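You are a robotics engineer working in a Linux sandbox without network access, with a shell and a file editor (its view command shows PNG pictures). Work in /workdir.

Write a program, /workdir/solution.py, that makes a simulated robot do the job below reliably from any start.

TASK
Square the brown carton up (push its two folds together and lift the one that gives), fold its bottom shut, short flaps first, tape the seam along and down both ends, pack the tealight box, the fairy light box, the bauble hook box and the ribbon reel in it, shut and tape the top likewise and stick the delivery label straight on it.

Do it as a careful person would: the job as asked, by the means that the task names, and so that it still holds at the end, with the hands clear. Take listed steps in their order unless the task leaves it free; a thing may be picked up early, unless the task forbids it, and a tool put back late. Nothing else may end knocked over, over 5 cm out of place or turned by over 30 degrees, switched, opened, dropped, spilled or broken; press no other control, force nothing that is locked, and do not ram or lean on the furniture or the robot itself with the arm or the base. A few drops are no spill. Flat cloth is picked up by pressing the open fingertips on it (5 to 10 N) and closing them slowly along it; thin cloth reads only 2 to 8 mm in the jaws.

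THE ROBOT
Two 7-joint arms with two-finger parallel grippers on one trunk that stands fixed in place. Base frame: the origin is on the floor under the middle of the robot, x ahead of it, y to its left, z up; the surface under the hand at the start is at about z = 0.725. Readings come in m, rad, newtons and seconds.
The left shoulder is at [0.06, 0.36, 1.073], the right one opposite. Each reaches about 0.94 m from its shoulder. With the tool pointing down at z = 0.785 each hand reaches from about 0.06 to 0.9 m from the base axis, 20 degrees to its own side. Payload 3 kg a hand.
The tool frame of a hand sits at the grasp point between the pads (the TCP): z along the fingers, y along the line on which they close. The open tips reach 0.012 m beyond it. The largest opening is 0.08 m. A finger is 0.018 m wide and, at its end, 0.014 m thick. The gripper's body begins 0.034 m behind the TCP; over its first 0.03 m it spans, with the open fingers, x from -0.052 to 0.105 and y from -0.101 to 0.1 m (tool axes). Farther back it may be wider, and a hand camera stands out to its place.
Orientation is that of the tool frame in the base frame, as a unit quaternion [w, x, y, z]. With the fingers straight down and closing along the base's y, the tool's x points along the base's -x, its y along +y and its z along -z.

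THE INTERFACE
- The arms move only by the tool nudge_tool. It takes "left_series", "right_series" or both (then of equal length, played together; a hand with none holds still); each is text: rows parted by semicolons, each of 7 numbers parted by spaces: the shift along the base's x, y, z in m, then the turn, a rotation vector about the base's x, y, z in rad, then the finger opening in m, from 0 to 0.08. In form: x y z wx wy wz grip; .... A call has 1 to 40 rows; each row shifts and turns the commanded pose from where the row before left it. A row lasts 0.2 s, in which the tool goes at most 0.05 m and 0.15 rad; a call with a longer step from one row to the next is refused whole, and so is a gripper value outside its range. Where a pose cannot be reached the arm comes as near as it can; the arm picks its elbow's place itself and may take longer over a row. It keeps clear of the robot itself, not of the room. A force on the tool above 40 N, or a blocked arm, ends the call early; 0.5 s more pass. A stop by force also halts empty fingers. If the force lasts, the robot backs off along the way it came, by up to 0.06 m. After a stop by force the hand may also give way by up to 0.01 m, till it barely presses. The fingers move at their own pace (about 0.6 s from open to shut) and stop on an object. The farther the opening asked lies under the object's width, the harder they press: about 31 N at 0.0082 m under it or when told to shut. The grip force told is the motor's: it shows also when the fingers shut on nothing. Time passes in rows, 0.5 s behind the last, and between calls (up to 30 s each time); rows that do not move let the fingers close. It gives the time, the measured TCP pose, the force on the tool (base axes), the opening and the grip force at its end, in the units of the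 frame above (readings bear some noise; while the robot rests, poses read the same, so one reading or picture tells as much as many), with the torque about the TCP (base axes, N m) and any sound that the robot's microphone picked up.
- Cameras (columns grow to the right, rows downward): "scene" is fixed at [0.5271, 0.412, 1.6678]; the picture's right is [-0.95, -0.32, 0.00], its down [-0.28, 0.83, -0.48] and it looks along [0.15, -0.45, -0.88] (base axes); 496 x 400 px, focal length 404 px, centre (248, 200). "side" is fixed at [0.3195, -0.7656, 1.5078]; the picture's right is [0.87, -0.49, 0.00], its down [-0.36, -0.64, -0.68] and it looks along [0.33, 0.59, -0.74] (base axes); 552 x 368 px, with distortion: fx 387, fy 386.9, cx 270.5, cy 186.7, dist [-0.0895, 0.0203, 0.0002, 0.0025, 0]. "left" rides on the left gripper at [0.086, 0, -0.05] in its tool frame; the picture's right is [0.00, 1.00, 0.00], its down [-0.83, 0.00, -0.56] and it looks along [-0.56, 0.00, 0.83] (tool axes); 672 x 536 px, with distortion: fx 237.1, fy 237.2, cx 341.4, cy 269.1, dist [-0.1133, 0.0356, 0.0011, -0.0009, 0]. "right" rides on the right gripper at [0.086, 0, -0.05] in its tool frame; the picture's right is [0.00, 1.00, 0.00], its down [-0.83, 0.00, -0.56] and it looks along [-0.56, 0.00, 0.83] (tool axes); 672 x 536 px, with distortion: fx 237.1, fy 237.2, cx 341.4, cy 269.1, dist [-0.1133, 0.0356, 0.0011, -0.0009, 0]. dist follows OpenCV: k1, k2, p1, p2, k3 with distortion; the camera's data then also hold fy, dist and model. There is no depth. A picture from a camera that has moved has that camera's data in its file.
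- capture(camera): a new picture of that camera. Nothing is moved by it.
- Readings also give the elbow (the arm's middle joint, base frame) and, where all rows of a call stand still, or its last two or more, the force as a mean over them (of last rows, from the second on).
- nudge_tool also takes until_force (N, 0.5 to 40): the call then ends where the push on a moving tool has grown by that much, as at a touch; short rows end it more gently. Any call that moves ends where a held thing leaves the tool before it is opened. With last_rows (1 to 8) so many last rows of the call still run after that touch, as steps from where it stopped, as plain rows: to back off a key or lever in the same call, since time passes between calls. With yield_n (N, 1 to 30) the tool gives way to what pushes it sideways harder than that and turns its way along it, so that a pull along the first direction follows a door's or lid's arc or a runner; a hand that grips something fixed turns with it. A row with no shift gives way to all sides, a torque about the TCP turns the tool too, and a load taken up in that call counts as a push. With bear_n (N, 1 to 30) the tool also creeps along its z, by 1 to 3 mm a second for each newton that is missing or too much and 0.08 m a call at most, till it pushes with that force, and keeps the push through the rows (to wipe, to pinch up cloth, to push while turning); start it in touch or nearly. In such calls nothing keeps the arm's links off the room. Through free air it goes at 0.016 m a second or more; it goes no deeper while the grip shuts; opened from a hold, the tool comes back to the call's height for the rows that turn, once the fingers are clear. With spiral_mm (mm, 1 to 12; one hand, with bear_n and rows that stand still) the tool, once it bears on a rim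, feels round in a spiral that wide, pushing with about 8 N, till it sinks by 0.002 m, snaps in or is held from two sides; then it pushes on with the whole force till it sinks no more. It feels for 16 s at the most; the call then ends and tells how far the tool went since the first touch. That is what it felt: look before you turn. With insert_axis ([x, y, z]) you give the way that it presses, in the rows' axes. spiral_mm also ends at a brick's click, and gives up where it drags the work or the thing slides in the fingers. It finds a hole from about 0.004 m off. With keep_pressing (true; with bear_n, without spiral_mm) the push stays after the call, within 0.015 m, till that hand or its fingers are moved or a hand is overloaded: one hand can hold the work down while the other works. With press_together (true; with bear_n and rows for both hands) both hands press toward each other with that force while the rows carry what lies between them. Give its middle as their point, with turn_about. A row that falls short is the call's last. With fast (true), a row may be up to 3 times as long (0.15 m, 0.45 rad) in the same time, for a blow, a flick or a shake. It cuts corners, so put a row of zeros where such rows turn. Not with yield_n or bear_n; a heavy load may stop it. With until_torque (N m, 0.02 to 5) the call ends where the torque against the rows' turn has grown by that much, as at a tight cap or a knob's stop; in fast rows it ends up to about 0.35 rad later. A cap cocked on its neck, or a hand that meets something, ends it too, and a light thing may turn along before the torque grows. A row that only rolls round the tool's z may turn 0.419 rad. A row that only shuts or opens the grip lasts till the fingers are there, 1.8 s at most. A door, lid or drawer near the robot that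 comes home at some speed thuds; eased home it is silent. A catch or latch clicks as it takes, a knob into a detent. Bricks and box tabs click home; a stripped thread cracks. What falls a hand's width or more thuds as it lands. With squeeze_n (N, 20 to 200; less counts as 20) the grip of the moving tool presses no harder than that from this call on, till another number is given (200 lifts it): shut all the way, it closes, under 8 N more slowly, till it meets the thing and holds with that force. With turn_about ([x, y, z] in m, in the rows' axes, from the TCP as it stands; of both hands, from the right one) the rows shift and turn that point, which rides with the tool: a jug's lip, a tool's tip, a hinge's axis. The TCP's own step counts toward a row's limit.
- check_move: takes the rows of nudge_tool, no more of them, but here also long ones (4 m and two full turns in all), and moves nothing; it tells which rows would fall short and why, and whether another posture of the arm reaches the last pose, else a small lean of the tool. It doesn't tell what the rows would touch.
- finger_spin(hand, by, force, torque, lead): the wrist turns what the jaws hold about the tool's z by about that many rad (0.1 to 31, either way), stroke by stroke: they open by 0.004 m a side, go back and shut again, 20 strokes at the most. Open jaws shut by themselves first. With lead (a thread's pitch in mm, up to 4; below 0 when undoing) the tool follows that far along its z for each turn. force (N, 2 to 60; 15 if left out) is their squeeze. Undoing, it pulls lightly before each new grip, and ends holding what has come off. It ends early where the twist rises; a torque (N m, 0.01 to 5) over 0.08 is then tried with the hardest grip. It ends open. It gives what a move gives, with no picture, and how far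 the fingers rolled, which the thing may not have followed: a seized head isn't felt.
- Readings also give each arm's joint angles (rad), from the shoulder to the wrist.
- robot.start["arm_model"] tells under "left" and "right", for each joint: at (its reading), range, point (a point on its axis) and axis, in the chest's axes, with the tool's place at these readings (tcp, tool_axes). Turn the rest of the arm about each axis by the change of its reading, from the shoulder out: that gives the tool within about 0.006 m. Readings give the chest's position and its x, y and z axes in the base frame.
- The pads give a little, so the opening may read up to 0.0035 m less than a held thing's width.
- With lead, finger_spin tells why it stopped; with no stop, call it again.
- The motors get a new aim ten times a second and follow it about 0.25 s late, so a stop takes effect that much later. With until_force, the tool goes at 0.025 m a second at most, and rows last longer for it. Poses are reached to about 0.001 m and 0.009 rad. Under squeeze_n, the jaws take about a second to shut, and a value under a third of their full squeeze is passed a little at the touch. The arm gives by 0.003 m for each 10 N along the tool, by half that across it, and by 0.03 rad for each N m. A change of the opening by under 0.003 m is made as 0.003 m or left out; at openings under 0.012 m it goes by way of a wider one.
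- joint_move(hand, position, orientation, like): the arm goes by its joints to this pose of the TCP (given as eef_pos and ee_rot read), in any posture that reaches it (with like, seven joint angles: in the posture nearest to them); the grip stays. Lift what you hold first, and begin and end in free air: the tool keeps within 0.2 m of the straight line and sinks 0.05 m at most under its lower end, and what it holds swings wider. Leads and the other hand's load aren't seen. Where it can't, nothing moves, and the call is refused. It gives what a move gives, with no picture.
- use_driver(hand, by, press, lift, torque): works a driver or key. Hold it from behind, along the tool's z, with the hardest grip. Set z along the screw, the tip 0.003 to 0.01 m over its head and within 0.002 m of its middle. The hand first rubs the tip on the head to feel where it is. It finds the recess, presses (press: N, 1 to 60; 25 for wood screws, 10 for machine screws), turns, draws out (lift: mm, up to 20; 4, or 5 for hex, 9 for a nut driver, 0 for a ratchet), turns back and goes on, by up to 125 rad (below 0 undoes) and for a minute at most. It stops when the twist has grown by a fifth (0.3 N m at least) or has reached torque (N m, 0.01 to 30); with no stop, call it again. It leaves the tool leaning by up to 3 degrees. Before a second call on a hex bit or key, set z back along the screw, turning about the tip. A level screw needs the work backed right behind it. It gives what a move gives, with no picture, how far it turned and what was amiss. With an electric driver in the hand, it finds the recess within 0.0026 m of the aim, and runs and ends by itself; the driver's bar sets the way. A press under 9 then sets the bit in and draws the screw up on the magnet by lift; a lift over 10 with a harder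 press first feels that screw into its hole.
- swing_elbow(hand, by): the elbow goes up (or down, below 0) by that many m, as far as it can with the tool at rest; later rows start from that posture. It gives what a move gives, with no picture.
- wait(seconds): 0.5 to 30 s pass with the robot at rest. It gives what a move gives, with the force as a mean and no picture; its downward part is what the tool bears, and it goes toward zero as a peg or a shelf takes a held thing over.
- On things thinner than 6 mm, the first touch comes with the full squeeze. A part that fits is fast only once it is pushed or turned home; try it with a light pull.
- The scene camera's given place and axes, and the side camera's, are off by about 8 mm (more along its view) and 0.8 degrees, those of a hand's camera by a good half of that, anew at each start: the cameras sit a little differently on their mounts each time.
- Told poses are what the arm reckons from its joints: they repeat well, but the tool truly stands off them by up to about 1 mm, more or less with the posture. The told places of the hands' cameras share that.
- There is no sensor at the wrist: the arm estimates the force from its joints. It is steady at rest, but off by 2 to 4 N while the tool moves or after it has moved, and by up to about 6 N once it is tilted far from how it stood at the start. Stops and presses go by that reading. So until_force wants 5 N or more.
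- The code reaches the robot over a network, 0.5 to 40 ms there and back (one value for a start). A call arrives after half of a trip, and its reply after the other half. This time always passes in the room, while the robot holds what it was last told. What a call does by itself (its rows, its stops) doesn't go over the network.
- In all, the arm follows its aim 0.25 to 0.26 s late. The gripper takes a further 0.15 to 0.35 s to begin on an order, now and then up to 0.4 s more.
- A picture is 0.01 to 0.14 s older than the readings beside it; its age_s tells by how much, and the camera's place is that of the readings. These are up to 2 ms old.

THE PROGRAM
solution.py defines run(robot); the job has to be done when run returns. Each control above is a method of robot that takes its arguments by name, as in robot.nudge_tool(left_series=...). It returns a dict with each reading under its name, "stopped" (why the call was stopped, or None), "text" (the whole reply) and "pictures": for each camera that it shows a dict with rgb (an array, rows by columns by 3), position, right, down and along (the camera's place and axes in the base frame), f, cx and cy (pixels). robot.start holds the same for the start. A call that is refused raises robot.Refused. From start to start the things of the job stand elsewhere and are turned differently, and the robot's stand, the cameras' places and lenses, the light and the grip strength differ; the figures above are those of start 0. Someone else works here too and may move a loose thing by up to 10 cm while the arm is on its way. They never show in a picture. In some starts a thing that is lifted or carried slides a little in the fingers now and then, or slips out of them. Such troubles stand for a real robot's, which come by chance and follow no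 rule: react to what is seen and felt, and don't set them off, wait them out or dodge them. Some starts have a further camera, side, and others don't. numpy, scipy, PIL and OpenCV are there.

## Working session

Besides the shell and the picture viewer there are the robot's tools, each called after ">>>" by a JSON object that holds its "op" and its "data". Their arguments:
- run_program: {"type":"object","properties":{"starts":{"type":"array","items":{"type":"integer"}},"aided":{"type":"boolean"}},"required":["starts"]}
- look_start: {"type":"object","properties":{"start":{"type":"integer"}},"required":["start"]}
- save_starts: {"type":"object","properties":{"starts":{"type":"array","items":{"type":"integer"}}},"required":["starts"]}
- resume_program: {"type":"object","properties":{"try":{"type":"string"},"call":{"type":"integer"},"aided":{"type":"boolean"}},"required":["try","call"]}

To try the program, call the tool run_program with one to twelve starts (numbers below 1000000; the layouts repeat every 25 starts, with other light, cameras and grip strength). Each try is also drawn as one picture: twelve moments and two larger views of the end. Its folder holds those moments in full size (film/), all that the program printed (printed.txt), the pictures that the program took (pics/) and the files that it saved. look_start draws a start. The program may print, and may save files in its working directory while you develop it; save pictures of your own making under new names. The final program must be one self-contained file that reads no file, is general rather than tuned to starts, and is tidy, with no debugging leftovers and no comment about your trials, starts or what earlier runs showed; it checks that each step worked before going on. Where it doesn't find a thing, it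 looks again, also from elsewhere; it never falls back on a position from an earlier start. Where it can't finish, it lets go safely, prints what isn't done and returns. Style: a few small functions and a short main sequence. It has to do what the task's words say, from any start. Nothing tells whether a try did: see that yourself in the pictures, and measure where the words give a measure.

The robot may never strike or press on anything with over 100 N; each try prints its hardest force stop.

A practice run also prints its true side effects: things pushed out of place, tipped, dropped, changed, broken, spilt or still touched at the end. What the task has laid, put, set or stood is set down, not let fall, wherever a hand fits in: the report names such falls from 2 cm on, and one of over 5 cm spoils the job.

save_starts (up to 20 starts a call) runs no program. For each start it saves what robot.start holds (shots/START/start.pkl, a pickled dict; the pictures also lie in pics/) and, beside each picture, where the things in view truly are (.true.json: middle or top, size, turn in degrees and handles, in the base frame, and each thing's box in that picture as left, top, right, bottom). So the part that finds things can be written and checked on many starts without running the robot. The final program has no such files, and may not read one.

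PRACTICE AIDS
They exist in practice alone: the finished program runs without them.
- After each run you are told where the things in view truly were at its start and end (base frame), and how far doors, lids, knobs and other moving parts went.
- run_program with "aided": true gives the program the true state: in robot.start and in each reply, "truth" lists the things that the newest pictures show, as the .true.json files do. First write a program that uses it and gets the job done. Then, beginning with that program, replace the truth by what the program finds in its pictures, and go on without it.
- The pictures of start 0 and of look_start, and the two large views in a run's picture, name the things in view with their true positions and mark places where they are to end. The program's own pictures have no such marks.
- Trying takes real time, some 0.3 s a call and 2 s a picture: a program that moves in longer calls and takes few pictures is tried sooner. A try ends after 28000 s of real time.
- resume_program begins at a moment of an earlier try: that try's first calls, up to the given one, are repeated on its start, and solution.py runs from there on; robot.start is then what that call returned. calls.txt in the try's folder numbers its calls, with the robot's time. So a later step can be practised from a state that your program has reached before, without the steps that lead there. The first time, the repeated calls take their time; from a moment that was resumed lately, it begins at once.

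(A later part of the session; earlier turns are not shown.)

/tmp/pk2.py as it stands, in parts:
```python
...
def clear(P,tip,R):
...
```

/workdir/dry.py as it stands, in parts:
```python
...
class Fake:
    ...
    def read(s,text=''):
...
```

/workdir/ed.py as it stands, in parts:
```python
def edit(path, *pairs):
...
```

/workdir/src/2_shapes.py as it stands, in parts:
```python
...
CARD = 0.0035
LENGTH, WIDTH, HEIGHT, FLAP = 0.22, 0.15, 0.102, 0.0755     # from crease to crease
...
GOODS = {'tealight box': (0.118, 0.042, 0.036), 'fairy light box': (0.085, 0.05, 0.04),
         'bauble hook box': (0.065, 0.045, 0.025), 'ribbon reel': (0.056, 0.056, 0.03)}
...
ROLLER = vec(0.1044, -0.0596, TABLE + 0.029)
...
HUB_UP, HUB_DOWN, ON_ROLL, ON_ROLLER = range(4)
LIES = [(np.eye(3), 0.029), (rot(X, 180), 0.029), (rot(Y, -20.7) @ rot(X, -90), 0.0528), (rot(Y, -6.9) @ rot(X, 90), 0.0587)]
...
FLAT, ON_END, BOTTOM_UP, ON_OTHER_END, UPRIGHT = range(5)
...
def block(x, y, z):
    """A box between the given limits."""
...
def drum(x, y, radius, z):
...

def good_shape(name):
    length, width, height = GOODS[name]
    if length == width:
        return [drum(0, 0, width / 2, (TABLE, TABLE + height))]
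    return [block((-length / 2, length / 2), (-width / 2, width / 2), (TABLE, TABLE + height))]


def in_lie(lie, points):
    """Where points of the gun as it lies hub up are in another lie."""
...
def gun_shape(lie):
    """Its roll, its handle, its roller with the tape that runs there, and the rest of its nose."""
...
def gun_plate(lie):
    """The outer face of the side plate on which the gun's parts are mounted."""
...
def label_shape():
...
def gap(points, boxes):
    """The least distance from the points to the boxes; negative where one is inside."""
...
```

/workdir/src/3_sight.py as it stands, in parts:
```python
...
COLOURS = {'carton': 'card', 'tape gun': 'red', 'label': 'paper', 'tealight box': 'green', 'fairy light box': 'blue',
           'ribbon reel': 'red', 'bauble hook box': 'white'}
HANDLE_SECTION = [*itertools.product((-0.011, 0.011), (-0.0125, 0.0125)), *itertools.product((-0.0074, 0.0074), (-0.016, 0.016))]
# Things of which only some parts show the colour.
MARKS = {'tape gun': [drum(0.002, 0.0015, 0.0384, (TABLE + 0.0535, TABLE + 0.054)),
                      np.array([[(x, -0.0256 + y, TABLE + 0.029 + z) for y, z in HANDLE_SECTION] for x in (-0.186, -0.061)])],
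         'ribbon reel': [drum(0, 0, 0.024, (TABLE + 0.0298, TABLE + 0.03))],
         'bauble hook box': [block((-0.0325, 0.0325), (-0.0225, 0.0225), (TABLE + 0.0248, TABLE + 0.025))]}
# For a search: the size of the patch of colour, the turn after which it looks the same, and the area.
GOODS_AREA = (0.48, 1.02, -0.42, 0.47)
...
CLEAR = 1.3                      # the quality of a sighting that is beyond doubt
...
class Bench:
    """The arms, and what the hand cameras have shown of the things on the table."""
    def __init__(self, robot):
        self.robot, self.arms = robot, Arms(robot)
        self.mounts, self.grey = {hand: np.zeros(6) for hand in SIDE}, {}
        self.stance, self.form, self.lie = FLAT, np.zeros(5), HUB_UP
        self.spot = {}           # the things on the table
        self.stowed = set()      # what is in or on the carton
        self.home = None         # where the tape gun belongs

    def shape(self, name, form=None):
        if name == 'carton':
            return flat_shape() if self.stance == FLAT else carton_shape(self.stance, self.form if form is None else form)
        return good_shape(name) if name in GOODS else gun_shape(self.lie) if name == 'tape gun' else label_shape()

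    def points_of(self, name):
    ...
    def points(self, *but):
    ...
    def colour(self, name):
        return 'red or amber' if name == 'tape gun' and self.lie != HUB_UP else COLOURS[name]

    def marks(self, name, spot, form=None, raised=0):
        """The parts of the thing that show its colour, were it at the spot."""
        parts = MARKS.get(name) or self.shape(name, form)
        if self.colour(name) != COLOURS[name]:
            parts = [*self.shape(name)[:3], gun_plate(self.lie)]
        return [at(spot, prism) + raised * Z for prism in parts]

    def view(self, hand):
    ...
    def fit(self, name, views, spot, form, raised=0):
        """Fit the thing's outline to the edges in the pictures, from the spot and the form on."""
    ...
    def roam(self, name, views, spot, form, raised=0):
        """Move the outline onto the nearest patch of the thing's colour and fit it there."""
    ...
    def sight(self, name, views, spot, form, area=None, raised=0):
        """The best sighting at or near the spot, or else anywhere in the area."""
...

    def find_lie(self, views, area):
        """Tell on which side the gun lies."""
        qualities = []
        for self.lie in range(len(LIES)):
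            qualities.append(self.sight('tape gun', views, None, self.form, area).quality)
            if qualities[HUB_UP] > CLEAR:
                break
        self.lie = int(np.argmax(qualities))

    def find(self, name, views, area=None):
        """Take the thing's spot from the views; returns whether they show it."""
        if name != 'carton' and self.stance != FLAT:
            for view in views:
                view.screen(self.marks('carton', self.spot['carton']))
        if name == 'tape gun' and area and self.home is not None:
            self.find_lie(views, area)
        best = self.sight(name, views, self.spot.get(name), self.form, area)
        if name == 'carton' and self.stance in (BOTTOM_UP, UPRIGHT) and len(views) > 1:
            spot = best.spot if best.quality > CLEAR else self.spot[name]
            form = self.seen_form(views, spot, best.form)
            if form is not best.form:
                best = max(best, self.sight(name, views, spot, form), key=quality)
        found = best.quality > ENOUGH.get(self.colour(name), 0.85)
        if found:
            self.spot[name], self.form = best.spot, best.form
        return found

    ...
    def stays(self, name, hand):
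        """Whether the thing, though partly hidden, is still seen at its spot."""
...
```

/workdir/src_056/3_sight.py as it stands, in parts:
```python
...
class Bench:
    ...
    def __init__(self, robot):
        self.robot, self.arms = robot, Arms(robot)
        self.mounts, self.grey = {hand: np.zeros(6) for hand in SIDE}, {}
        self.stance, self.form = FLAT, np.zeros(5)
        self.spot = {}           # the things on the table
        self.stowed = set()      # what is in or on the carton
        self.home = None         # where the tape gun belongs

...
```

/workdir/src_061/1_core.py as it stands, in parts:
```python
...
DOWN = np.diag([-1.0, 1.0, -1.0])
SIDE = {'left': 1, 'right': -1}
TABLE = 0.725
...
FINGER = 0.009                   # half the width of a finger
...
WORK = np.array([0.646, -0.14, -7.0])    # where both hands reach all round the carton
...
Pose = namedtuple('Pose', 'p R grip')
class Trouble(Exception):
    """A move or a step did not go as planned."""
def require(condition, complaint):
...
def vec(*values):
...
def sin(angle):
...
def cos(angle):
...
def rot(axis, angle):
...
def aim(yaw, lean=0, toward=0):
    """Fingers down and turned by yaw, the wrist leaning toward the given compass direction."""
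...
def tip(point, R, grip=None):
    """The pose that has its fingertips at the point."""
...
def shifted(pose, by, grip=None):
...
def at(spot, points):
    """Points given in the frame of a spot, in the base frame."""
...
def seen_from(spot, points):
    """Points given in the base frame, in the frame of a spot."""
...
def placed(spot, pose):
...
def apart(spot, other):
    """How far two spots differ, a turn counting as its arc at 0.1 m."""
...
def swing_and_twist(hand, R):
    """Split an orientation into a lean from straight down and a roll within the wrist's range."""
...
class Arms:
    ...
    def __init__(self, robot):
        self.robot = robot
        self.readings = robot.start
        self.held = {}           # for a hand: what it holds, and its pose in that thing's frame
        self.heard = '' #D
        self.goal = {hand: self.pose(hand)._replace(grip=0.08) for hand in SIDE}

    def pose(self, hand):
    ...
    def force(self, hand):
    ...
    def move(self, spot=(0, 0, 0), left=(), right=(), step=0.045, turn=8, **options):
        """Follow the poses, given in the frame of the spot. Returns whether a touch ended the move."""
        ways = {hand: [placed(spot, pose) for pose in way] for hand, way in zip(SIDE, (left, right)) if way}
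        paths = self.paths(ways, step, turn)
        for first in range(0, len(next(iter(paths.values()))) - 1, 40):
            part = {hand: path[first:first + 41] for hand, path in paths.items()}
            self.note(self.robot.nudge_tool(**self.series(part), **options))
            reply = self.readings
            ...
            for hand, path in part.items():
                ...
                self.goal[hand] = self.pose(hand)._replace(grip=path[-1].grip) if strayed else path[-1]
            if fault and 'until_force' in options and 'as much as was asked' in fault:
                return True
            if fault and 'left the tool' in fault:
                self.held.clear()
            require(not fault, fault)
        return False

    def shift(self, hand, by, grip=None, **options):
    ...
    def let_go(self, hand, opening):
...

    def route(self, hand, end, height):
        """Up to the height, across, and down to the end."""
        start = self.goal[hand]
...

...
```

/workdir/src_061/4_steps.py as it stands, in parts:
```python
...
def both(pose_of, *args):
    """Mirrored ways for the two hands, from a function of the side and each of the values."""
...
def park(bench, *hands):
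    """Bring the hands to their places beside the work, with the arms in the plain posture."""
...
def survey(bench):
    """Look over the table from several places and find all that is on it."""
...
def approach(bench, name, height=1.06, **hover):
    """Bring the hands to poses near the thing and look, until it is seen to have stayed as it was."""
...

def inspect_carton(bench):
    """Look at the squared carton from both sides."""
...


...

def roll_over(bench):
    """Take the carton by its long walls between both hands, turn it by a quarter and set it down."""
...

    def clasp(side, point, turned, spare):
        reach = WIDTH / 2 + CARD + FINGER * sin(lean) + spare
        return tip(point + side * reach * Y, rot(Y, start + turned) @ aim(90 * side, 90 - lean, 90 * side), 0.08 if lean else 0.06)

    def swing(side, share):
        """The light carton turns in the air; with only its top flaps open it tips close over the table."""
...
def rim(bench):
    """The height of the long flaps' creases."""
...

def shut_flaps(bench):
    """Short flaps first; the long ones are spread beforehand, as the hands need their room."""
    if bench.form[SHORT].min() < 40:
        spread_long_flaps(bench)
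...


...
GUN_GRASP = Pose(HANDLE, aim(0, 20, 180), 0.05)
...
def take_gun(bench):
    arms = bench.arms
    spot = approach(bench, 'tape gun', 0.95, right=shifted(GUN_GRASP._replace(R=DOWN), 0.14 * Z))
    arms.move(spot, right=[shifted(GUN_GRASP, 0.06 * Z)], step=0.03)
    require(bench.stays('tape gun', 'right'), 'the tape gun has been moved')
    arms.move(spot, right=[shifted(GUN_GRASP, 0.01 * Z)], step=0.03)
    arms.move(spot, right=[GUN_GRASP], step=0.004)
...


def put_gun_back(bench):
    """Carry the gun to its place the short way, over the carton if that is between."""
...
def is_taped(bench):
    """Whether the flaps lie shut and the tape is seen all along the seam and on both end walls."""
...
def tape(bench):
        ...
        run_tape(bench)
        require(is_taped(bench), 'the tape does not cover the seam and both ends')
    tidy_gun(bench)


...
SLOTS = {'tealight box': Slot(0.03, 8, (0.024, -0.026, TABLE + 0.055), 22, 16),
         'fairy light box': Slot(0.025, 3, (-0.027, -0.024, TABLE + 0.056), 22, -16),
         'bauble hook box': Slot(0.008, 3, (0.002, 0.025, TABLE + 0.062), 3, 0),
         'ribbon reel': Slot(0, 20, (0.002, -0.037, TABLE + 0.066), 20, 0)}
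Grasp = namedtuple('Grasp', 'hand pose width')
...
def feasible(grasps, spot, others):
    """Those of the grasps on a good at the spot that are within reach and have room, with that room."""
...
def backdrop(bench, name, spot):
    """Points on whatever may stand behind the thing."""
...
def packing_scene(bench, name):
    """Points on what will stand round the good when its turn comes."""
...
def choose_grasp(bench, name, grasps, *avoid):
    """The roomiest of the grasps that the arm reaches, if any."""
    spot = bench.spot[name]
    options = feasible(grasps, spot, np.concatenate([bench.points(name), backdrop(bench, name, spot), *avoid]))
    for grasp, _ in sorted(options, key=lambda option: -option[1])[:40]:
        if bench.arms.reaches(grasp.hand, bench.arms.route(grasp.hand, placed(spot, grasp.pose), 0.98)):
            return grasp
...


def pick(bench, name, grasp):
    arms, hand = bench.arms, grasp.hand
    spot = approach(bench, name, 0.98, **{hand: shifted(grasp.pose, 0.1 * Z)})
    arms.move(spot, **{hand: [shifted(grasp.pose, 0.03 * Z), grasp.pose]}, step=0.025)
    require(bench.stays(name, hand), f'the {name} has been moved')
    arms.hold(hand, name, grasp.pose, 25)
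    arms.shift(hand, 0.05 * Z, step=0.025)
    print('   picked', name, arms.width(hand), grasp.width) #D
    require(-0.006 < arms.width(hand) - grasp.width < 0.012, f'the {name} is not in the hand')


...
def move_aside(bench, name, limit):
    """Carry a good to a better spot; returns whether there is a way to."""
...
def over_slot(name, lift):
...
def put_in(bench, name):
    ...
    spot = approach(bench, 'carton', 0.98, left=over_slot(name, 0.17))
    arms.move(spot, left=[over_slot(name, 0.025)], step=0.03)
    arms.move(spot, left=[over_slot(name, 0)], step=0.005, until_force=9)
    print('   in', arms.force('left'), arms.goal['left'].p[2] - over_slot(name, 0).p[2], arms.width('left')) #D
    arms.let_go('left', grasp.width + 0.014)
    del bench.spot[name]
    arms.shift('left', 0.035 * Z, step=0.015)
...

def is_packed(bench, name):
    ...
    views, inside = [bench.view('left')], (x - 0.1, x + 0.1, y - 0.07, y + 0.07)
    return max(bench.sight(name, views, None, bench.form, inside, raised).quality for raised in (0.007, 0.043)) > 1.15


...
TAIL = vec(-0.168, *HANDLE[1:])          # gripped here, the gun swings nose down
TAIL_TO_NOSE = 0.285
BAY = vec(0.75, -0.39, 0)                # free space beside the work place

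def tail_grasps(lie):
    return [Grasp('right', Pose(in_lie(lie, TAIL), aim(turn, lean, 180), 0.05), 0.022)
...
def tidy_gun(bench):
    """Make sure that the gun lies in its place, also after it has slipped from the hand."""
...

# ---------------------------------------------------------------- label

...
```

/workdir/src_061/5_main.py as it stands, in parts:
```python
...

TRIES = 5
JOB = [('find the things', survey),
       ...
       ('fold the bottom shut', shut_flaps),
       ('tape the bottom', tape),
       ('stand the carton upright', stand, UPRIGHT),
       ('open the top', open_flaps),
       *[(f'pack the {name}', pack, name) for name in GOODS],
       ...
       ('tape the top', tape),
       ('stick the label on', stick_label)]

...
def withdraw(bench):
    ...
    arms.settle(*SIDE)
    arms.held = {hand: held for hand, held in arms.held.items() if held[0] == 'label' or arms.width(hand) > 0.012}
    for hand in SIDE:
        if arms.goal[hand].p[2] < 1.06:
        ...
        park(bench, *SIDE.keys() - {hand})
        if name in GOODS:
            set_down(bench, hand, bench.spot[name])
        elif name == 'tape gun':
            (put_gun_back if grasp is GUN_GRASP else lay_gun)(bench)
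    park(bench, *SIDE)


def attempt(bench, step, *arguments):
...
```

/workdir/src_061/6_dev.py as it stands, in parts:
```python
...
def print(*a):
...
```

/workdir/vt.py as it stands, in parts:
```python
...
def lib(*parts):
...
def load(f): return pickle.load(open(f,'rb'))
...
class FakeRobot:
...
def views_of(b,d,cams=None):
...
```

View /tmp/a.png

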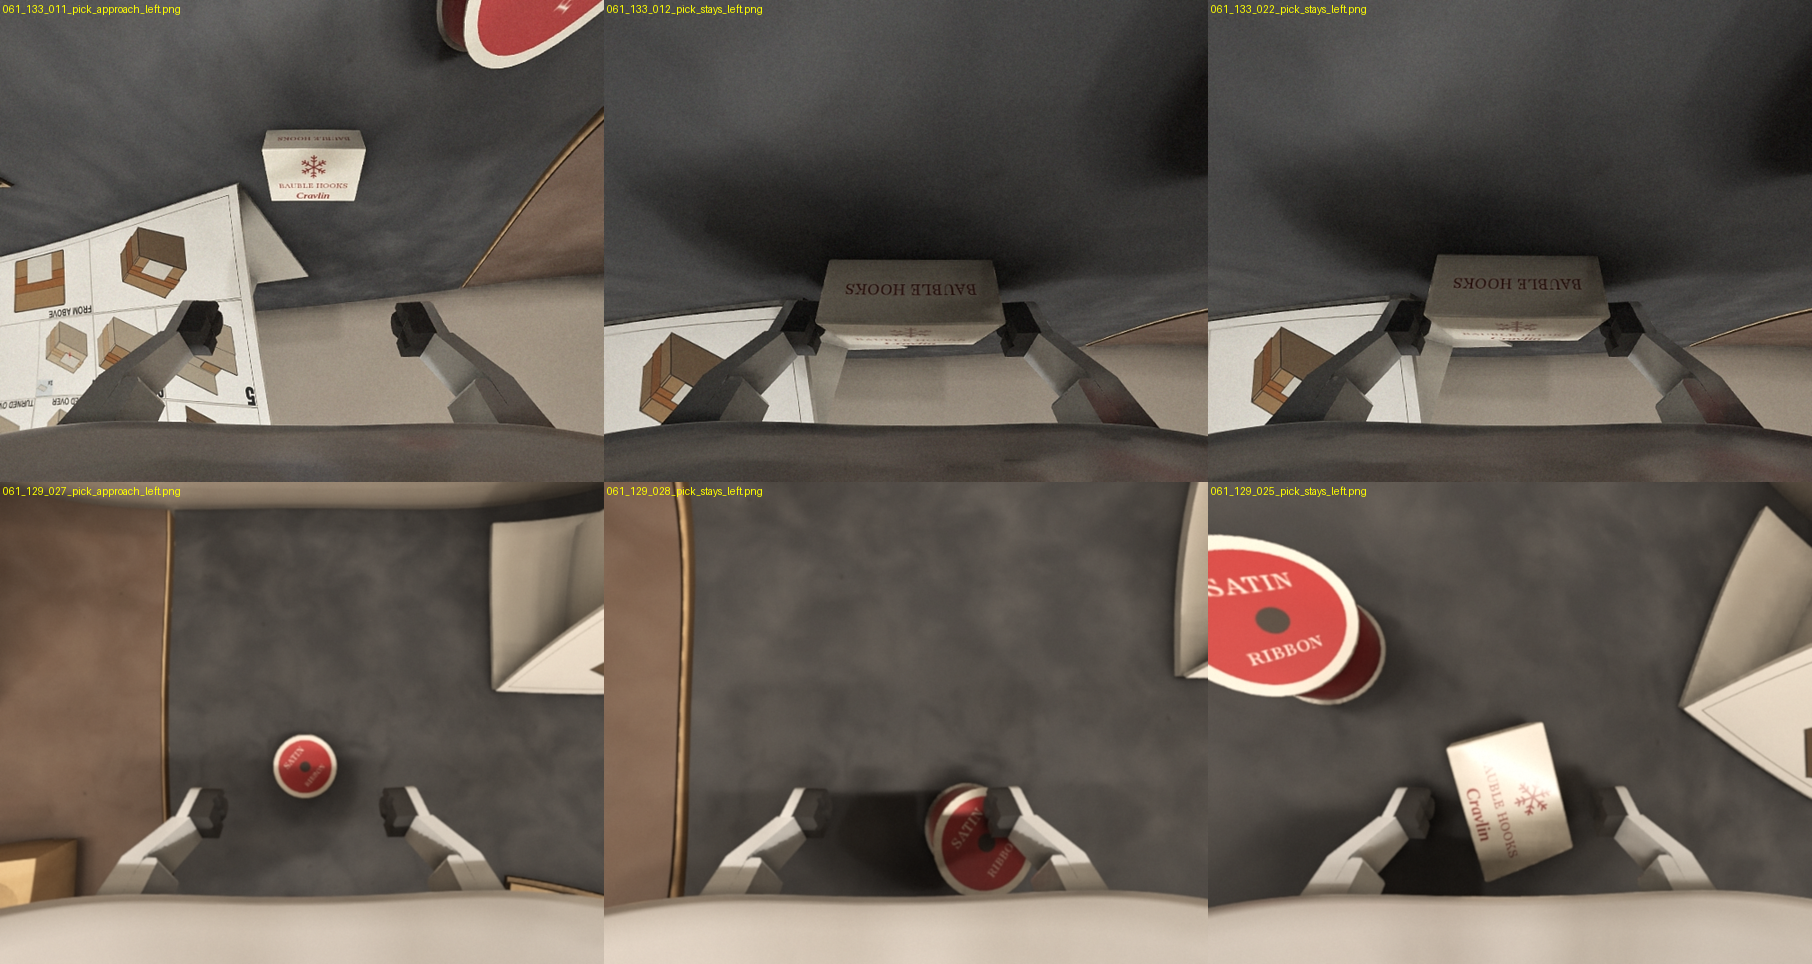

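```bash
cd /workdir && cat > tst.py <<'E'
from vt import *
g=lib('1_core','2_shapes','3_sight'); globals().update({k:v for k,v in g.items() if not k.startswith('__')})
import io,contextlib
for f in sorted(glob.glob('runs/06*/look*_pick_stays.pkl')):
    d=load(f); b=Bench(FakeRobot(d)); st=dict(d['state']); st.pop('held'); b.__dict__.update(st); V=views_of(b,d)
    p=b.arms.pose(list(d['pics'])[0]).p; name=min([n for n in b.spot if n!='carton'],key=lambda n:np.linalg.norm(b.spot[n][:2]-p[:2]))
    s=b.spot[name]; a=b.fit(name,V,s,b.form); r=b.roam(name,V,s,b.form)
    print(f[5:25],name[:8],'fit %.2f %.3f  roam %.2f %.3f'%(a.quality,apart(a.spot,s),r.quality,apart(r.spot,s)))
E
python3 tst.py; python3 - <<'E'
import sys; sys.path.insert(0,'/workdir')
from vt import *
g=lib('1_core','2_shapes'); globals().update(g)
for lie in range(4): print(lie,[ (in_lie(lie,vec(*p,TABLE+z))-TABLE*Z).round(3) for p,z in (((-0.168,-0.0254),0.029),((-0.15,-0.0254),0.029),((-0.0774,-0.0254),.029),((0.104,-0.06),.029))], [(p[...,2].max()-TABLE).round(3) for p in gun_shape(lie)])
E
```

```text
060_start10/look022_ tape gun fit 1.36 0.001  roam 1.33 0.002
060_start22/look022_ tape gun fit 1.41 0.001  roam 1.41 0.001
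060_start22/look032_ tape gun fit 0.82 0.004  roam 1.03 0.009
060_start6/look022_p tape gun fit 1.25 0.001  roam 1.25 0.001
060_start6/look038_p tape gun fit 0.80 0.004  roam 1.09 0.007
060_start9/look022_p tape gun fit 1.33 0.002  roam 1.33 0.002
061_start127/look012 bauble h fit 1.12 0.001  roam 1.11 0.001
061_start128/look010 fairy li fit 1.48 0.002  roam 1.46 0.002
061_start128/look015 bauble h fit 0.71 0.002  roam 0.73 0.053
061_start129/look010 tealight fit 1.29 0.003  roam 1.29 0.003
061_start129/look020 tealight fit 1.28 0.003  roam 1.28 0.003
061_start129/look025 bauble h fit 1.39 0.002  roam 1.37 0.002
061_start129/look028 ribbon r fit 0.05 0.002  roam 1.40 0.049
061_start130/look012 tealight fit 0.00 0.000  roam 0.00 0.122
061_start130/look022 tealight fit 1.18 0.003  roam 1.10 0.003
061_start131/look010 fairy li fit 1.14 0.001  roam 1.14 0.001
061_start131/look015 tealight fit 1.10 0.003  roam 1.10 0.003
061_start131/look018 bauble h fit 1.03 0.001  roam 0.97 0.005
061_start133/look012 bauble h fit 0.59 0.003  roam 1.05 0.037
061_start133/look022 bauble h fit 0.61 0.004  roam 1.17 0.037
061_start135/look010 tealight fit 1.61 0.002  roam 1.63 0.002
061_start135/look022 bauble h fit 1.17 0.001  roam 1.21 0.011
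061_start136/look012 ribbon r fit 1.83 0.000  roam 1.83 0.000
061_start136/look074 tape gun fit 1.29 0.001  roam 1.29 0.001
061_start137/look012 fairy li fit 1.38 0.001  roam 1.38 0.001
061_start138/look010 bauble h fit 1.39 0.001  roam 1.37 0.002
061_start138/look015 fairy li fit 1.24 0.001  roam 1.24 0.001
061_start138/look018 ribbon r fit 0.04 0.001  roam 1.31 0.053
061_start138/look028 ribbon r fit 1.81 0.000  roam 1.81 0.000
061_start140/look012 ribbon r fit 1.36 0.000  roam 1.36 0.000
0 [array([-0.168, -0.025,  0.029]), array([-0.15 , -0.025,  0.029]), array([-0.077, -0.025,  0.029]), array([ 0.104, -0.06 ,  0.029])] [np.float64(0.053), np.float64(0.044), np.float64(0.053), np.float64(0.058)]
1 [array([-0.168,  0.025,  0.029]), array([-0.15 ,  0.025,  0.029]), array([-0.077,  0.025,  0.029]), array([0.104, 0.06 , 0.029])] [np.float64(0.053), np.float64(0.044), np.float64(0.053), np.float64(0.058)]
2 [array([-0.166, -0.   ,  0.017]), array([-0.149, -0.   ,  0.024]), array([-0.081, -0.   ,  0.049]), array([ 0.076, -0.   ,  0.146])] [np.float64(0.106), np.float64(0.064), np.float64(0.158), np.float64(0.162)]
3 [array([-0.164, -0.   ,  0.013]), array([-0.146, -0.   ,  0.015]), array([-0.074, -0.   ,  0.024]), array([ 0.11 , -0.   ,  0.012])] [np.float64(0.111), np.float64(0.037), np.float64(0.024), np.float64(0.055)]
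```

```bash
cd /workdir && python3 - <<'E'
from ed import edit
edit('2_shapes.py',
'''def good_shape(name):
    length, width, height = GOODS[name]
''','''def good_size(name, lie):
    """A box that has fallen over lies on its side, and the reel upside down."""
    length, width, height = GOODS[name]
    return (length, height, width) if lie and length != width else GOODS[name]


def good_shape(length, width, height):
''')
edit('3_sight.py',
'''HANDLE_SECTION =''','''FALLEN_COLOURS = {**COLOURS, 'tape gun': 'red or amber', 'ribbon reel': 'white'}
HANDLE_SECTION =''',
'''         'ribbon reel': [drum(0, 0, 0.024, (TABLE + 0.0298, TABLE + 0.03))],
         'bauble hook box': [block((-0.0325, 0.0325), (-0.0225, 0.0225), (TABLE + 0.0248, TABLE + 0.025))]}
''','''         'ribbon reel': [drum(0, 0, 0.024, (TABLE + 0.0298, TABLE + 0.03))]}
''',
'''        self.stance, self.form, self.lie = FLAT, np.zeros(5), HUB_UP
''','''        self.stance, self.form = FLAT, np.zeros(5)
        self.lie = dict.fromkeys(COLOURS, 0)
        self.fallen = set()      # what has slipped from a hand
''',
'''        return good_shape(name) if name in GOODS else gun_shape(self.lie) if name == 'tape gun' else label_shape()
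''','''        if name in GOODS:
            return good_shape(*self.size(name))
        return gun_shape(self.lie[name]) if name == 'tape gun' else label_shape()

    def size(self, name):
        return good_size(name, self.lie[name])
''',
'''        return 'red or amber' if name == 'tape gun' and self.lie != HUB_UP else COLOURS[name]
''','''        return (FALLEN_COLOURS if self.lie[name] else COLOURS)[name]
''',
'''        parts = MARKS.get(name) or self.shape(name, form)
        if self.colour(name) != COLOURS[name]:
            parts = [*self.shape(name)[:3], gun_plate(self.lie)]
        return [at(spot, prism) + raised * Z for prism in parts]
''','''        parts, colour = self.shape(name, form), self.colour(name)
        if colour == 'red':
            parts = MARKS[name]
        elif colour == 'white':
            parts = [np.array([parts[0][1] - 0.0002 * Z, parts[0][1]])]
        elif name == 'tape gun':
            parts = [*parts[:3], gun_plate(self.lie[name])]
        return [at(spot, prism) + raised * Z for prism in parts]
''',
'''    def find_lie(self, views, area):
        """Tell on which side the gun lies."""
        qualities = []
        for self.lie in range(len(LIES)):
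            qualities.append(self.sight('tape gun', views, None, self.form, area).quality)
            if qualities[HUB_UP] > CLEAR:
                break
        self.lie = int(np.argmax(qualities))
''','''    def find_lie(self, name, views, area, levels=(0,)):
        """Tell on which side a thing lies that has fallen; returns the quality of its best sighting."""
        qualities = []
        for lie in range(1 if name not in self.fallen else len(LIES) if name == 'tape gun' else 2):
            self.lie[name] = lie
            best = max(self.sight(name, views, None, self.form, area, raised).quality for raised in levels)
            qualities.append(best - 0.3 * (lie > 0 and name == 'ribbon reel'))
        self.lie[name] = int(np.argmax(qualities))
        return max(qualities)
''',
'''        if name == 'tape gun' and area and self.home is not None:
            self.find_lie(views, area)
''','''        if area and name in self.fallen:
            self.find_lie(name, views, area)
''')
edit('1_core.py',
'''        self.heard = '' #D
''','''        self.lost = set()        # what has slipped from a hand
        self.heard = '' #D
''',
'''            if fault and 'left the tool' in fault:
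                self.held.clear()
''','''            if fault and 'left the tool' in fault:
                self.lose(*self.held)
''',
'''    def route(self''','''    def lose(self, *hands):
        self.lost.update(self.held.pop(hand)[0] for hand in hands)

    def route(self''')
s=open('src/3_sight.py').read()
s=s.replace("        self.fallen = set()      # what has slipped from a hand\n","").replace('self.fallen','self.arms.lost')
open('src/3_sight.py','w').write(s)
E
grep -n "bench.lie\|GOODS\[\|good_shape\|packing_grasps\|carrying_grasps\|turns_for\|grasp_on" src/4_steps.py src/5_main.py | cut -c1-170
```

```text
src/4_steps.py:508:def grasp_on(name, hand, turn, lean, tilt=0, skew=0, offset=0, depth=0.011):
src/4_steps.py:510:    length, width, height = GOODS[name]
src/4_steps.py:517:def turns_for(name, quarters):
src/4_steps.py:518:    length, width, _ = GOODS[name]
src/4_steps.py:522:def packing_grasps(name):
src/4_steps.py:523:    return [grasp_on(name, 'left', turn, SLOTS[name].pick_lean, offset=SLOTS[name].offset) for turn in turns_for(name, False)]
src/4_steps.py:526:def carrying_grasps(name):
src/4_steps.py:528:    length, width, height = GOODS[name]
src/4_steps.py:530:    return [grasp_on(name, hand, turn, lean, tilt, skew, depth=min(height / 2, height - 0.016))
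src/4_steps.py:532:            for turn in turns_for(name, True) if skew == 0 or turn % 180 == 0]
src/4_steps.py:592:    outline = np.concatenate(good_shape(name)[0])
src/4_steps.py:599:                                                            for grasps, scene in (([grasp], others), (packing_grasps(name), later))):
src/4_steps.py:609:    grasp = choose_grasp(bench, name, carrying_grasps(name))
src/4_steps.py:625:        if not any(feasible(packing_grasps(name), spot, np.concatenate([packing_scene(bench, name), backdrop(bench, name, spot)]))):
src/4_steps.py:637:    grasp = choose_grasp(bench, name, packing_grasps(name))
src/4_steps.py:639:        grasp = choose_grasp(bench, name, packing_grasps(name))
src/4_steps.py:684:    here, others, lie = bench.spot['tape gun'], bench.points('tape gun'), bench.lie
src/4_steps.py:704:    print('   poke', bench.lie, spot.round(3), swing_and_twist('right', placed(spot, touch.pose).R).round()) #D
src/4_steps.py:721:    arms, hub = bench.arms, LIES[bench.lie][0] @ Z
src/4_steps.py:732:    turn = 0 if arms.held['right'][1].R[:, 1] @ LIES[bench.lie][0] @ Y > 0 else 180
src/4_steps.py:746:    bench.lie, bench.spot['tape gun'] = HUB_UP, BAY
src/4_steps.py:754:    elif bench.lie > HUB_DOWN:
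src/4_steps.py:757:        grasp = choose_grasp(bench, 'tape gun', tail_grasps(bench.lie))
src/4_steps.py:769:        spot, hub_up = bench.spot['tape gun'], bench.lie == HUB_UP
```

```bash
cd /workdir && python3 - <<'E'
from ed import edit
import re
edit('1_core.py',
'''            if fault and 'until_force' in options and 'as much as was asked' in fault:
                return True
            if fault and 'left the tool' in fault:
                self.lose(*self.held)
            require(not fault, fault)
''','''            require(self.still_holds('left the tool' in (fault or '')), 'a thing has slipped from the hand')
            if fault and 'until_force' in options and 'as much as was asked' in fault:
                return True
            require(not fault, fault)
''',
'''    def lose(self, *hands):
        self.lost.update(self.held.pop(hand)[0] for hand in hands)
''','''    def still_holds(self, slipped=False):
        """Forget what is no longer between the fingers; returns whether all is."""
        empty = [hand for hand, (name, _) in self.held.items() if slipped or name != 'label' and self.width(hand) < 0.012]
        self.lost.update(self.held.pop(hand)[0] for hand in empty)
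        return not empty
''')
edit('5_main.py',
'''    arms.held = {hand: held for hand, held in arms.held.items() if held[0] == 'label' or arms.width(hand) > 0.012}
''','''    arms.still_holds()
''',
'''       ('tape the bottom', tape),
''','''       ('tape the bottom', tape),
       ('put the tape gun down', tidy_up),
''',
'''       ('stick the label on', stick_label)]''','''       ('stick the label on', stick_label),
       ('put the tape gun back', tidy_up)]''','TRIES = 5','TRIES = 6')
edit('4_steps.py',
'''def inspect_carton(bench):''','''def close_in(bench, name, hand, hover, near):
    """Look at the thing from above and again from close by, as it may be moved meanwhile."""
    spot = approach(bench, name, 0.98, **{hand: hover})
    bench.arms.move(spot, **{hand: [near]}, step=0.03)
    if not bench.stays(name, hand):
        spot = approach(bench, name, 0, **{hand: hover})
        bench.arms.move(spot, **{hand: [near]}, step=0.03)
    return spot


def inspect_carton(bench):''',
'''def roll_over(bench):''','''def on_wall(side, point, spare, lean, roll=0):
    """The open fingertips so far off a long wall, beside the point, the wrist raised by the lean."""
    reach = WIDTH / 2 + CARD + FINGER * sin(lean) + spare
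    return tip(point + side * reach * Y, rot(Y, roll) @ aim(90 * side, 90 - lean, 90 * side), 0.08 if lean else 0.06)


def slide_carton(bench, goal):
    """Move the squared carton over the table between both hands."""
    def clasp(side, spare, lift=0):
        return on_wall(side, (rim(bench) - 0.025 + lift) * Z, spare, 25)

    arms = bench.arms
    spot = approach(bench, 'carton', **{hand: clasp(s, 0.07, 0.08) for hand, s in SIDE.items()})
    arms.move(spot, **both(clasp, [0.025]))
    arms.move(spot, **both(clasp, [-0.006]), step=0.005)
    print('   slide', spot.round(3), goal.round(3), arms.force('left'), arms.force('right')) #D
    arms.move(goal, **both(clasp, [-0.006, 0.015]), step=0.008, turn=2)
    arms.move(goal, **both(clasp, [0.05], [0.08]))
    bench.spot['carton'] = goal
    inspect_carton(bench)
    park(bench, *SIDE)


def roll_over(bench):''',
'''        reach = WIDTH / 2 + CARD + FINGER * sin(lean) + spare
        return tip(point + side * reach * Y, rot(Y, start + turned) @ aim(90 * side, 90 - lean, 90 * side), 0.08 if lean else 0.06)

    def swing''','''        return on_wall(side, point, spare, lean, start + turned)

    def swing''',
'''    spot = approach(bench, 'tape gun', 0.95, right=shifted(GUN_GRASP._replace(R=DOWN), 0.14 * Z))
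    arms.move(spot, right=[shifted(GUN_GRASP, 0.06 * Z)], step=0.03)
    require(bench.stays('tape gun', 'right'), 'the tape gun has been moved')
''','''    spot = close_in(bench, 'tape gun', 'right', shifted(GUN_GRASP._replace(R=DOWN), 0.14 * Z), shifted(GUN_GRASP, 0.06 * Z))
''',
'''        shut_flaps(bench)
        tidy_gun(bench)
''','''        tidy_up(bench)
        shut_flaps(bench)
''',
'''        require(is_taped(bench), 'the tape does not cover the seam and both ends')
    tidy_gun(bench)
''','''        require(is_taped(bench), 'the tape does not cover the seam and both ends')
''',
'''def grasp_on(name, hand''','''def grasp_on(size, hand''',
'''    length, width, height = GOODS[name]
    width = length if''','''    length, width, height = size
    width = length if''',
'''def turns_for(name, quarters):
    length, width, _ = GOODS[name]
''','''def turns_for(size, quarters):
    length, width, _ = size
''',
'''def packing_grasps(name):
    return [grasp_on(name, 'left', turn, SLOTS[name].pick_lean, offset=SLOTS[name].offset) for turn in turns_for(name, False)]
''','''def packing_grasps(bench, name):
    size, slot = bench.size(name), SLOTS[name]
    return [grasp_on(size, 'left', turn, slot.pick_lean, offset=slot.offset) for turn in turns_for(size, False)]
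''',
'''def carrying_grasps(name):''','''def carrying_grasps(size):''',
'''    length, width, height = GOODS[name]
    slants''','''    length, width, height = size
    slants''',
'''grasp_on(name, hand, turn, lean, tilt, skew, depth''','''grasp_on(size, hand, turn, lean, tilt, skew, depth''',
'''turns_for(name, True)''','''turns_for(size, True)''',
'''np.concatenate(good_shape(name)[0])''','''np.concatenate(bench.shape(name)[0])''',
'''(packing_grasps(name), later)''','''(packing_grasps(bench, name), later)''',
'''carrying_grasps(name))''','''carrying_grasps(bench.size(name)))''',
'''        spot = bench.spot[name]
        if not any(feasible(packing_grasps(name), spot, np.concatenate([packing_scene(bench, name), backdrop(bench, name, spot)]))):
''','''        spot = bench.spot[name]
        scene = np.concatenate([packing_scene(bench, name), backdrop(bench, name, spot)])
        if not any(feasible(packing_grasps(bench, name), spot, scene)):
''',
'''    spot = approach(bench, name, 0.98, **{hand: shifted(grasp.pose, 0.1 * Z)})
    arms.move(spot, **{hand: [shifted(grasp.pose, 0.03 * Z), grasp.pose]}, step=0.025)
    require(bench.stays(name, hand), f'the {name} has been moved')
''','''    spot = close_in(bench, name, hand, shifted(grasp.pose, 0.1 * Z), shifted(grasp.pose, 0.025 * Z))
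    arms.move(spot, **{hand: [grasp.pose]}, step=0.013)
''',
'''    require(-0.006 < arms.width(hand) - grasp.width < 0.012, f'the {name} is not in the hand')
''','''    require(abs(arms.width(hand) - grasp.width) < 0.013, f'the {name} is not well in the hand')
''',
'''    grasp = choose_grasp(bench, name, packing_grasps(name))
    if not grasp and move_aside(bench, name, 0.05):
        grasp = choose_grasp(bench, name, packing_grasps(name))
''','''    grasp = choose_grasp(bench, name, packing_grasps(bench, name))
    if not grasp and move_aside(bench, name, 0.05):
        grasp = choose_grasp(bench, name, packing_grasps(bench, name))
''',
'''    arms.move(spot, left=[over_slot(name, 0.025)], step=0.03)
    arms.move(spot, left=[over_slot(name, 0)], step=0.005, until_force=9)
    print('   in', arms.force('left'), arms.goal['left'].p[2] - over_slot(name, 0).p[2], arms.width('left')) #D
    arms.let_go('left', grasp.width + 0.014)
''','''    arms.move(spot, left=[over_slot(name, 0.06)], step=0.03)
    arms.move(spot, left=[over_slot(name, bench.size(name)[2] - GOODS[name][2])], step=0.005, until_force=9)
    print('   in', arms.force('left'), arms.goal['left'].p[2] - over_slot(name, 0).p[2], arms.width('left')) #D
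    arms.let_go('left', arms.width('left') + 0.015)
''',
'''    return max(bench.sight(name, views, None, bench.form, inside, raised).quality for raised in (0.007, 0.043)) > 1.15
''','''    return bench.find_lie(name, views, inside, levels=(0.007, 0.043)) > 0.7
''')
s=open('src/4_steps.py').read()
a=s.index('def tail_grasps(lie):'); b=s.index('# ---------------------------------------------------------------- label')
new='''def gun_boxes(lie):
    return [(prism.min(axis=(0, 1)), prism.max(axis=(0, 1))) for prism in gun_shape(lie)]


def tail_grasps(lie):
    return [Grasp('right', Pose(in_lie(lie, TAIL), rot(X, tilt) @ aim(turn, lean, 180), 0.05), 0.022)
            for tilt in (0, 14, -14) for lean in (0, 20, -20, 35, -35) for turn in (0, 180)]


def fingertips_at(point):
    """Ways to bring the shut fingertips to a point, from all sides."""
    return [Grasp('right', tip(point, aim(toward + turn, lean, toward), 0), 0)
            for lean in (10, 25, 38, 48) for toward in range(0, 360, 30) for turn in (180, 0)]


def lay_gun(bench):
    """Let the gun hang from its tail, turn it, and lay it down in the bay from its nose on, hub up."""
    arms, (x, y, z), R = bench.arms, *bench.arms.goal['right'][:2]
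    turn = 0 if arms.held['right'][1].R[:, 1] @ LIES[bench.lie['tape gun']][0] @ Y > 0 else 180

    def raised(angle):
        arc = TAIL_TO_NOSE * vec(1.15 * (1 - cos(angle)), 0, sin(angle))
        return Pose(TAIL + arc, aim(turn, np.interp(angle, (0, 40), (15, 50)), 180), None)

    hanging = at(BAY, (-0.03, TAIL[1], 1.13))
    way = [Pose(point, R, None) for point in (vec(x, y, max(z, 1.0)), vec(min(x, 0.82), *hanging[1:]), hanging)]
    arms.move(right=[*way, Pose(hanging, aim(turn), None)], step=0.015, turn=5)
    print('   hanging', arms.width('right'), arms.force('right'), arms.readings['right_moment']) #D
    arms.move(BAY, right=[raised(angle) for angle in range(70, -1, -5)], step=0.012, turn=5, squeeze_n=200)
    print('   laid', arms.width('right'), arms.force('right'), arms.readings['right_moment'], arms.heard); arms.heard = '' #D
    arms.let_go('right', 0.05)
    arms.shift('right', 0.15 * Z)
    bench.lie['tape gun'], bench.spot['tape gun'] = HUB_UP, BAY


def lift_gun(bench):
    """Take a gun that lies flat by its tail and lay it down afresh, if the tail is free."""
    lie = bench.lie['tape gun']
    grasp = lie <= HUB_DOWN and choose_grasp(bench, 'tape gun', tail_grasps(lie))
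    if grasp:
        pick(bench, 'tape gun', grasp)
        lay_gun(bench)
    return grasp


def uncover_gun(bench):
    """Slide the carton away to the left if the gun lies by it, or is not seen because it leans on it."""
    here, others = bench.spot['carton'], bench.points('carton', 'tape gun')
    gun = bench.points_of('tape gun') if 'tape gun' in bench.spot else others
    outline = [(vec(-LENGTH / 2, -WIDTH / 2, 0), vec(LENGTH / 2, WIDTH / 2, 2))]
    goal = here
    while goal[1] < 0.06 and gap(seen_from(goal + 0.01 * Y, np.r_[others, gun]), outline) > min(0.01, gap(seen_from(goal, gun), outline) - 0.003):
        goal = goal + 0.01 * Y
    useful = apart(here, goal) > 0.04 and (gun is others or gap(seen_from(here, gun), outline) < 0.09)
    if useful:
        slide_carton(bench, goal)
    return useful


def tip_gun_over(bench):
    """Push a gun that stands on edge at the top of its roll, if it has room to fall flat."""
    arms, spot, lie, others = bench.arms, bench.spot['tape gun'], bench.lie['tape gun'], bench.points('tape gun')
    for push in (-LIES[lie][0] @ Z, LIES[lie][0] @ Z) if lie > HUB_DOWN else ():
        falls = [vec(*at(spot, far * push)[:2], spot[2]) for far in (0.05, 0.11)]
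        clear = falls[1][0] > 0.6 and min(gap(seen_from(fall, others), gun_boxes(lie)) for fall in falls) > -0.01
        touch = clear and choose_grasp(bench, 'tape gun', fingertips_at((TABLE + 0.083) * Z - 0.056 * push),
                                       bench.points_of('tape gun'), others - 0.09 * rot(Z, spot[2]) @ push)
        if touch:
            spot = approach(bench, 'tape gun', 0.98, right=shifted(touch.pose, 0.1 * Z))
            way = [shifted(touch.pose, far * push + up * Z) for far, up in ((0, 0), (0.014, 0), (0.036, 0.016), (0.09, 0.02))]
            arms.move(spot, right=way[:1], step=0.02)
            arms.move(spot, right=way[1:], step=0.005)
            print('   tipped', arms.force('right'), arms.heard); arms.heard = '' #D
            arms.shift('right', 0.15 * Z)
            return True
    return False


def roomy_spot(bench):
    """Where near by the gun has more room, and a hand has room at its tail."""
    here, others, lie = bench.spot['tape gun'], bench.points('tape gun'), bench.lie['tape gun']

    def merit(spot):
        first, *rooms = [gap(seen_from(here + share * (spot - here), others), gun_boxes(lie)) for share in (0, 0.3, 0.6, 1)]
        scene = np.concatenate([others, backdrop(bench, 'tape gun', spot)])
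        gain = 0.3 * rooms[-1] if lie > HUB_DOWN else max([0] + [0.01 + room for _, room in feasible(tail_grasps(lie)[:10], spot, scene)])
        return gain + min(rooms[-1], 0.02) + 2 * min(0, min(rooms) - min(first, 0.005)) - 0.08 * apart(spot, BAY)

    spots = [vec(x, y, here[2]) for x in np.arange(0.63, 1.0, 0.035) for y in np.arange(-0.53, 0, 0.035)]
    return max((spot for spot in spots if 0.03 < apart(spot, here) < 0.18), key=merit, default=BAY)


def drag_gun(bench):
    """Press on the gun's roll, or else on its nose or its tail, and draw it toward a better spot."""
    arms, lie, others = bench.arms, bench.lie['tape gun'], bench.points('tape gun')
    draw = (roomy_spot(bench) - bench.spot['tape gun']) * (1, 1, 0)
    tops = [gun_shape(lie)[0].max(axis=(0, 1)) * Z + in_lie(lie, vec(0, -0.008, 0)) * Y * (lie <= HUB_DOWN)]
    if lie <= HUB_DOWN:
        tops += [in_lie(lie, ROLLER) + 0.028 * Z, in_lie(lie, TAIL) + 0.015 * Z]
    for top in tops:
        touch = choose_grasp(bench, 'tape gun', fingertips_at(top + 0.008 * Z), others - draw / 2, others - draw,
                             bench.points_of('tape gun') - 0.005 * Z)
        if touch:
            spot = approach(bench, 'tape gun', 0.98, right=shifted(touch.pose, 0.1 * Z))
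            print('   poke', lie, top.round(3), spot.round(3), swing_and_twist('right', placed(spot, touch.pose).R).round()) #D
            arms.move(spot, right=[shifted(touch.pose, 0.008 * Z)], step=0.02)
            require(arms.shift('right', -0.04 * Z, until_force=7, step=0.004), 'the hand did not meet the tape gun')
            arms.shift('right', -0.004 * Z)
            arms.shift('right', draw, step=0.008)
            print('   dragged', draw.round(3), arms.force('right')) #D
            arms.shift('right', 0.15 * Z)
            return True
    return False


def tidy_up(bench):
    """Make sure that the gun lies in its place, also after it has slipped from the hand, and the carton in the work place."""
    for _ in range(10):
        spot = bench.spot.get('tape gun')
        hub_up = spot is not None and bench.lie['tape gun'] == HUB_UP
        if hub_up and apart(spot, bench.home) < 0.03:
            if apart(bench.spot['carton'], WORK) > 0.03:
                slide_carton(bench, WORK)
            return
        park(bench, *SIDE)
        near = hub_up and min(apart(spot, bench.home), apart(spot, BAY)) < 0.08
        if near and choose_grasp(bench, 'tape gun', [Grasp('right', GUN_GRASP, 0.022)]):
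            take_gun(bench)
            put_gun_back(bench)
        else:
            remedies = [uncover_gun] if spot is None else [lift_gun, tip_gun_over, uncover_gun, drag_gun]
            require(any(remedy(bench) for remedy in remedies), 'the tape gun cannot be reached')
            park(bench, 'right')
            survey(bench)
    raise Trouble('the tape gun is not in its place')


'''
open('src/4_steps.py','w').write(s[:a]+new+s[b:])
E
grep -n "bench.lie\b" src/*.py | grep -v "lie\[" ; grep -E "^   sight carton 2" runs/056_start1{15,16,20,26,39}/log.txt | awk 'NR%3==0' | cut -c1-120 | head -50
```

```text
runs/056_start115/log.txt:   sight carton 2 1.56 [ 0.6463 -0.1487 -6.7042] [16.  0.  0.  0.  0.]
runs/056_start115/log.txt:   sight carton 2 1.48 [ 0.6466 -0.1414 -6.4586] [  1.   1.  -0. -53. -56.]
runs/056_start115/log.txt:   sight carton 2 1.52 [ 0.6488 -0.1411 -6.2348] [ 1. 89. 89. 51. 50.]
runs/056_start115/log.txt:   sight carton 2 1.53 [ 0.6498 -0.1437 -6.6456] [ 1. 90. 90. 90. 90.]
runs/056_start115/log.txt:   sight carton 2 1.7 [ 0.647  -0.1412 -7.4626] [-0.  1.  3.  4.  3.]
runs/056_start115/log.txt:   sight carton 2 1.61 [ 0.6439 -0.1415 -7.4259] [ -0. -44. -41. -57. -57.]
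runs/056_start115/log.txt:   sight carton 2 1.52 [ 0.6418 -0.1431 -8.2316] [ -1.  63.  63. -56. -53.]
runs/056_start115/log.txt:   sight carton 2 1.63 [ 0.6418 -0.1405 -8.3082] [-1. 90. 90. 90. 90.]
runs/056_start116/log.txt:   sight carton 2 1.59 [ 0.6428 -0.0992 12.1646] [0. 0. 0. 0. 0.]
runs/056_start116/log.txt:   sight carton 2 1.56 [ 0.646  -0.1404 -7.0243] [-1.  1.  2.  2.  4.]
runs/056_start116/log.txt:   sight carton 2 1.62 [ 0.6452 -0.1398 -7.1675] [ -1.  62.  62. -57. -57.]
runs/056_start116/log.txt:   sight carton 2 1.61 [ 0.6511 -0.1378 -6.1609] [-0. 90. 90. 90. 90.]
runs/056_start116/log.txt:   sight carton 2 1.58 [ 0.6465 -0.1405 -6.5156] [0. 0. 0. 0. 0.]
runs/056_start116/log.txt:   sight carton 2 1.53 [ 0.6473 -0.1413 -7.0064] [-1.  2.  1.  3.  4.]
runs/056_start116/log.txt:   sight carton 2 1.44 [ 0.6455 -0.1412 -6.5551] [  0. -47. -49. -57. -56.]
runs/056_start116/log.txt:   sight carton 2 1.59 [ 0.6399 -0.1406 -6.629 ] [-1. 89. 89. 50. 49.]
runs/056_start116/log.txt:   sight carton 2 1.41 [ 0.6418 -0.1414 -5.7841] [-0. 90. 90. 90. 90.]
runs/056_start120/log.txt:   sight carton 2 1.78 [ 0.6452 -0.1477 -7.3745] [15.  0.  0.  0.  0.]
runs/056_start120/log.txt:   sight carton 2 1.49 [ 0.6448 -0.1409 -6.8849] [-2.  1.  1.  2.  3.]
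runs/056_start120/log.txt:   sight carton 2 1.62 [ 0.6444 -0.1424 -6.5171] [ -1.  61.  64. -55. -54.]
runs/056_start120/log.txt:   sight carton 2 1.62 [ 0.6435 -0.1392 -6.8042] [ 0. 90. 90. 90. 90.]
runs/056_start120/log.txt:   sight carton 2 1.74 [ 0.6455 -0.1404 -6.2345] [0. 0. 0. 0. 0.]
runs/056_start120/log.txt:   sight carton 2 1.51 [ 0.6442 -0.1416 -6.9134] [ -1.   1.   3. -53. -58.]
runs/056_start120/log.txt:   sight carton 2 1.58 [ 0.6337 -0.1396 -6.8627] [ -0.  62.  62. -57. -57.]
runs/056_start120/log.txt:   sight carton 2 1.65 [ 0.6349 -0.1385 -6.6307] [ 0. 90. 90. 90. 90.]
runs/056_start120/log.txt:   sight carton 2 1.49 [ 0.6353 -0.1392 -6.7058] [-0. 90. 90. 90. 90.]
runs/056_start126/log.txt:   sight carton 2 1.51 [ 0.6437 -0.1478 -7.1898] [16.  0.  0.  0.  0.]
runs/056_start126/log.txt:   sight carton 2 1.45 [ 0.6446 -0.1434 -6.8714] [  1.   3.  -0. -54. -55.]
runs/056_start126/log.txt:   sight carton 2 1.58 [ 0.6446 -0.1418 -7.0507] [ 1. 89. 89. 52. 48.]
runs/056_start126/log.txt:   sight carton 2 1.45 [ 0.6438 -0.1427 -7.5892] [ 2. 90. 90. 90. 90.]
runs/056_start126/log.txt:   sight carton 2 1.75 [ 0.6457 -0.1421 -7.3443] [-1.  2.  3.  2.  2.]
runs/056_start126/log.txt:   sight carton 2 1.62 [ 0.6432 -0.1424 -8.2067] [ -1. -43. -42. -57. -56.]
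runs/056_start126/log.txt:   sight carton 2 1.4 [ 0.641  -0.1414 -9.3457] [ -1.  63.  62. -56. -50.]
runs/056_start126/log.txt:   sight carton 2 1.71 [ 0.641 -0.138 -9.357] [-1. 90. 90. 90. 90.]
runs/056_start139/log.txt:   sight carton 2 1.53 [ 0.6441 -0.1393 -7.6202] [0. 0. 0. 0. 0.]
runs/056_start139/log.txt:   sight carton 2 1.66 [ 0.6466 -0.1413 -6.9956] [0. 1. 2. 2. 3.]
runs/056_start139/log.txt:   sight carton 2 1.66 [ 0.6471 -0.1414 -6.5878] [  1.  62.  62. -57. -57.]
runs/056_start139/log.txt:   sight carton 2 1.63 [ 0.6475 -0.1396 -7.0424] [ 1. 90. 90. 90. 90.]
runs/056_start139/log.txt:   sight carton 2 1.73 [ 0.6453 -0.1399 -6.7247] [-1.  0.  0.  0.  0.]
runs/056_start139/log.txt:   sight carton 2 1.54 [ 0.6454 -0.1397 -7.5458] [-1.  1.  1.  2.  3.]
runs/056_start139/log.txt:   sight carton 2 1.46 [ 0.6427 -0.1391 -8.0303] [ -1. -46. -44. -54. -55.]
runs/056_start139/log.txt:   sight carton 2 1.63 [ 0.6352 -0.1355 -8.8772] [-1. 89. 89. 51. 50.]
runs/056_start139/log.txt:   sight carton 2 1.46 [ 0.6354 -0.1345 -9.3735] [-1. 90. 90. 90. 90.]
```

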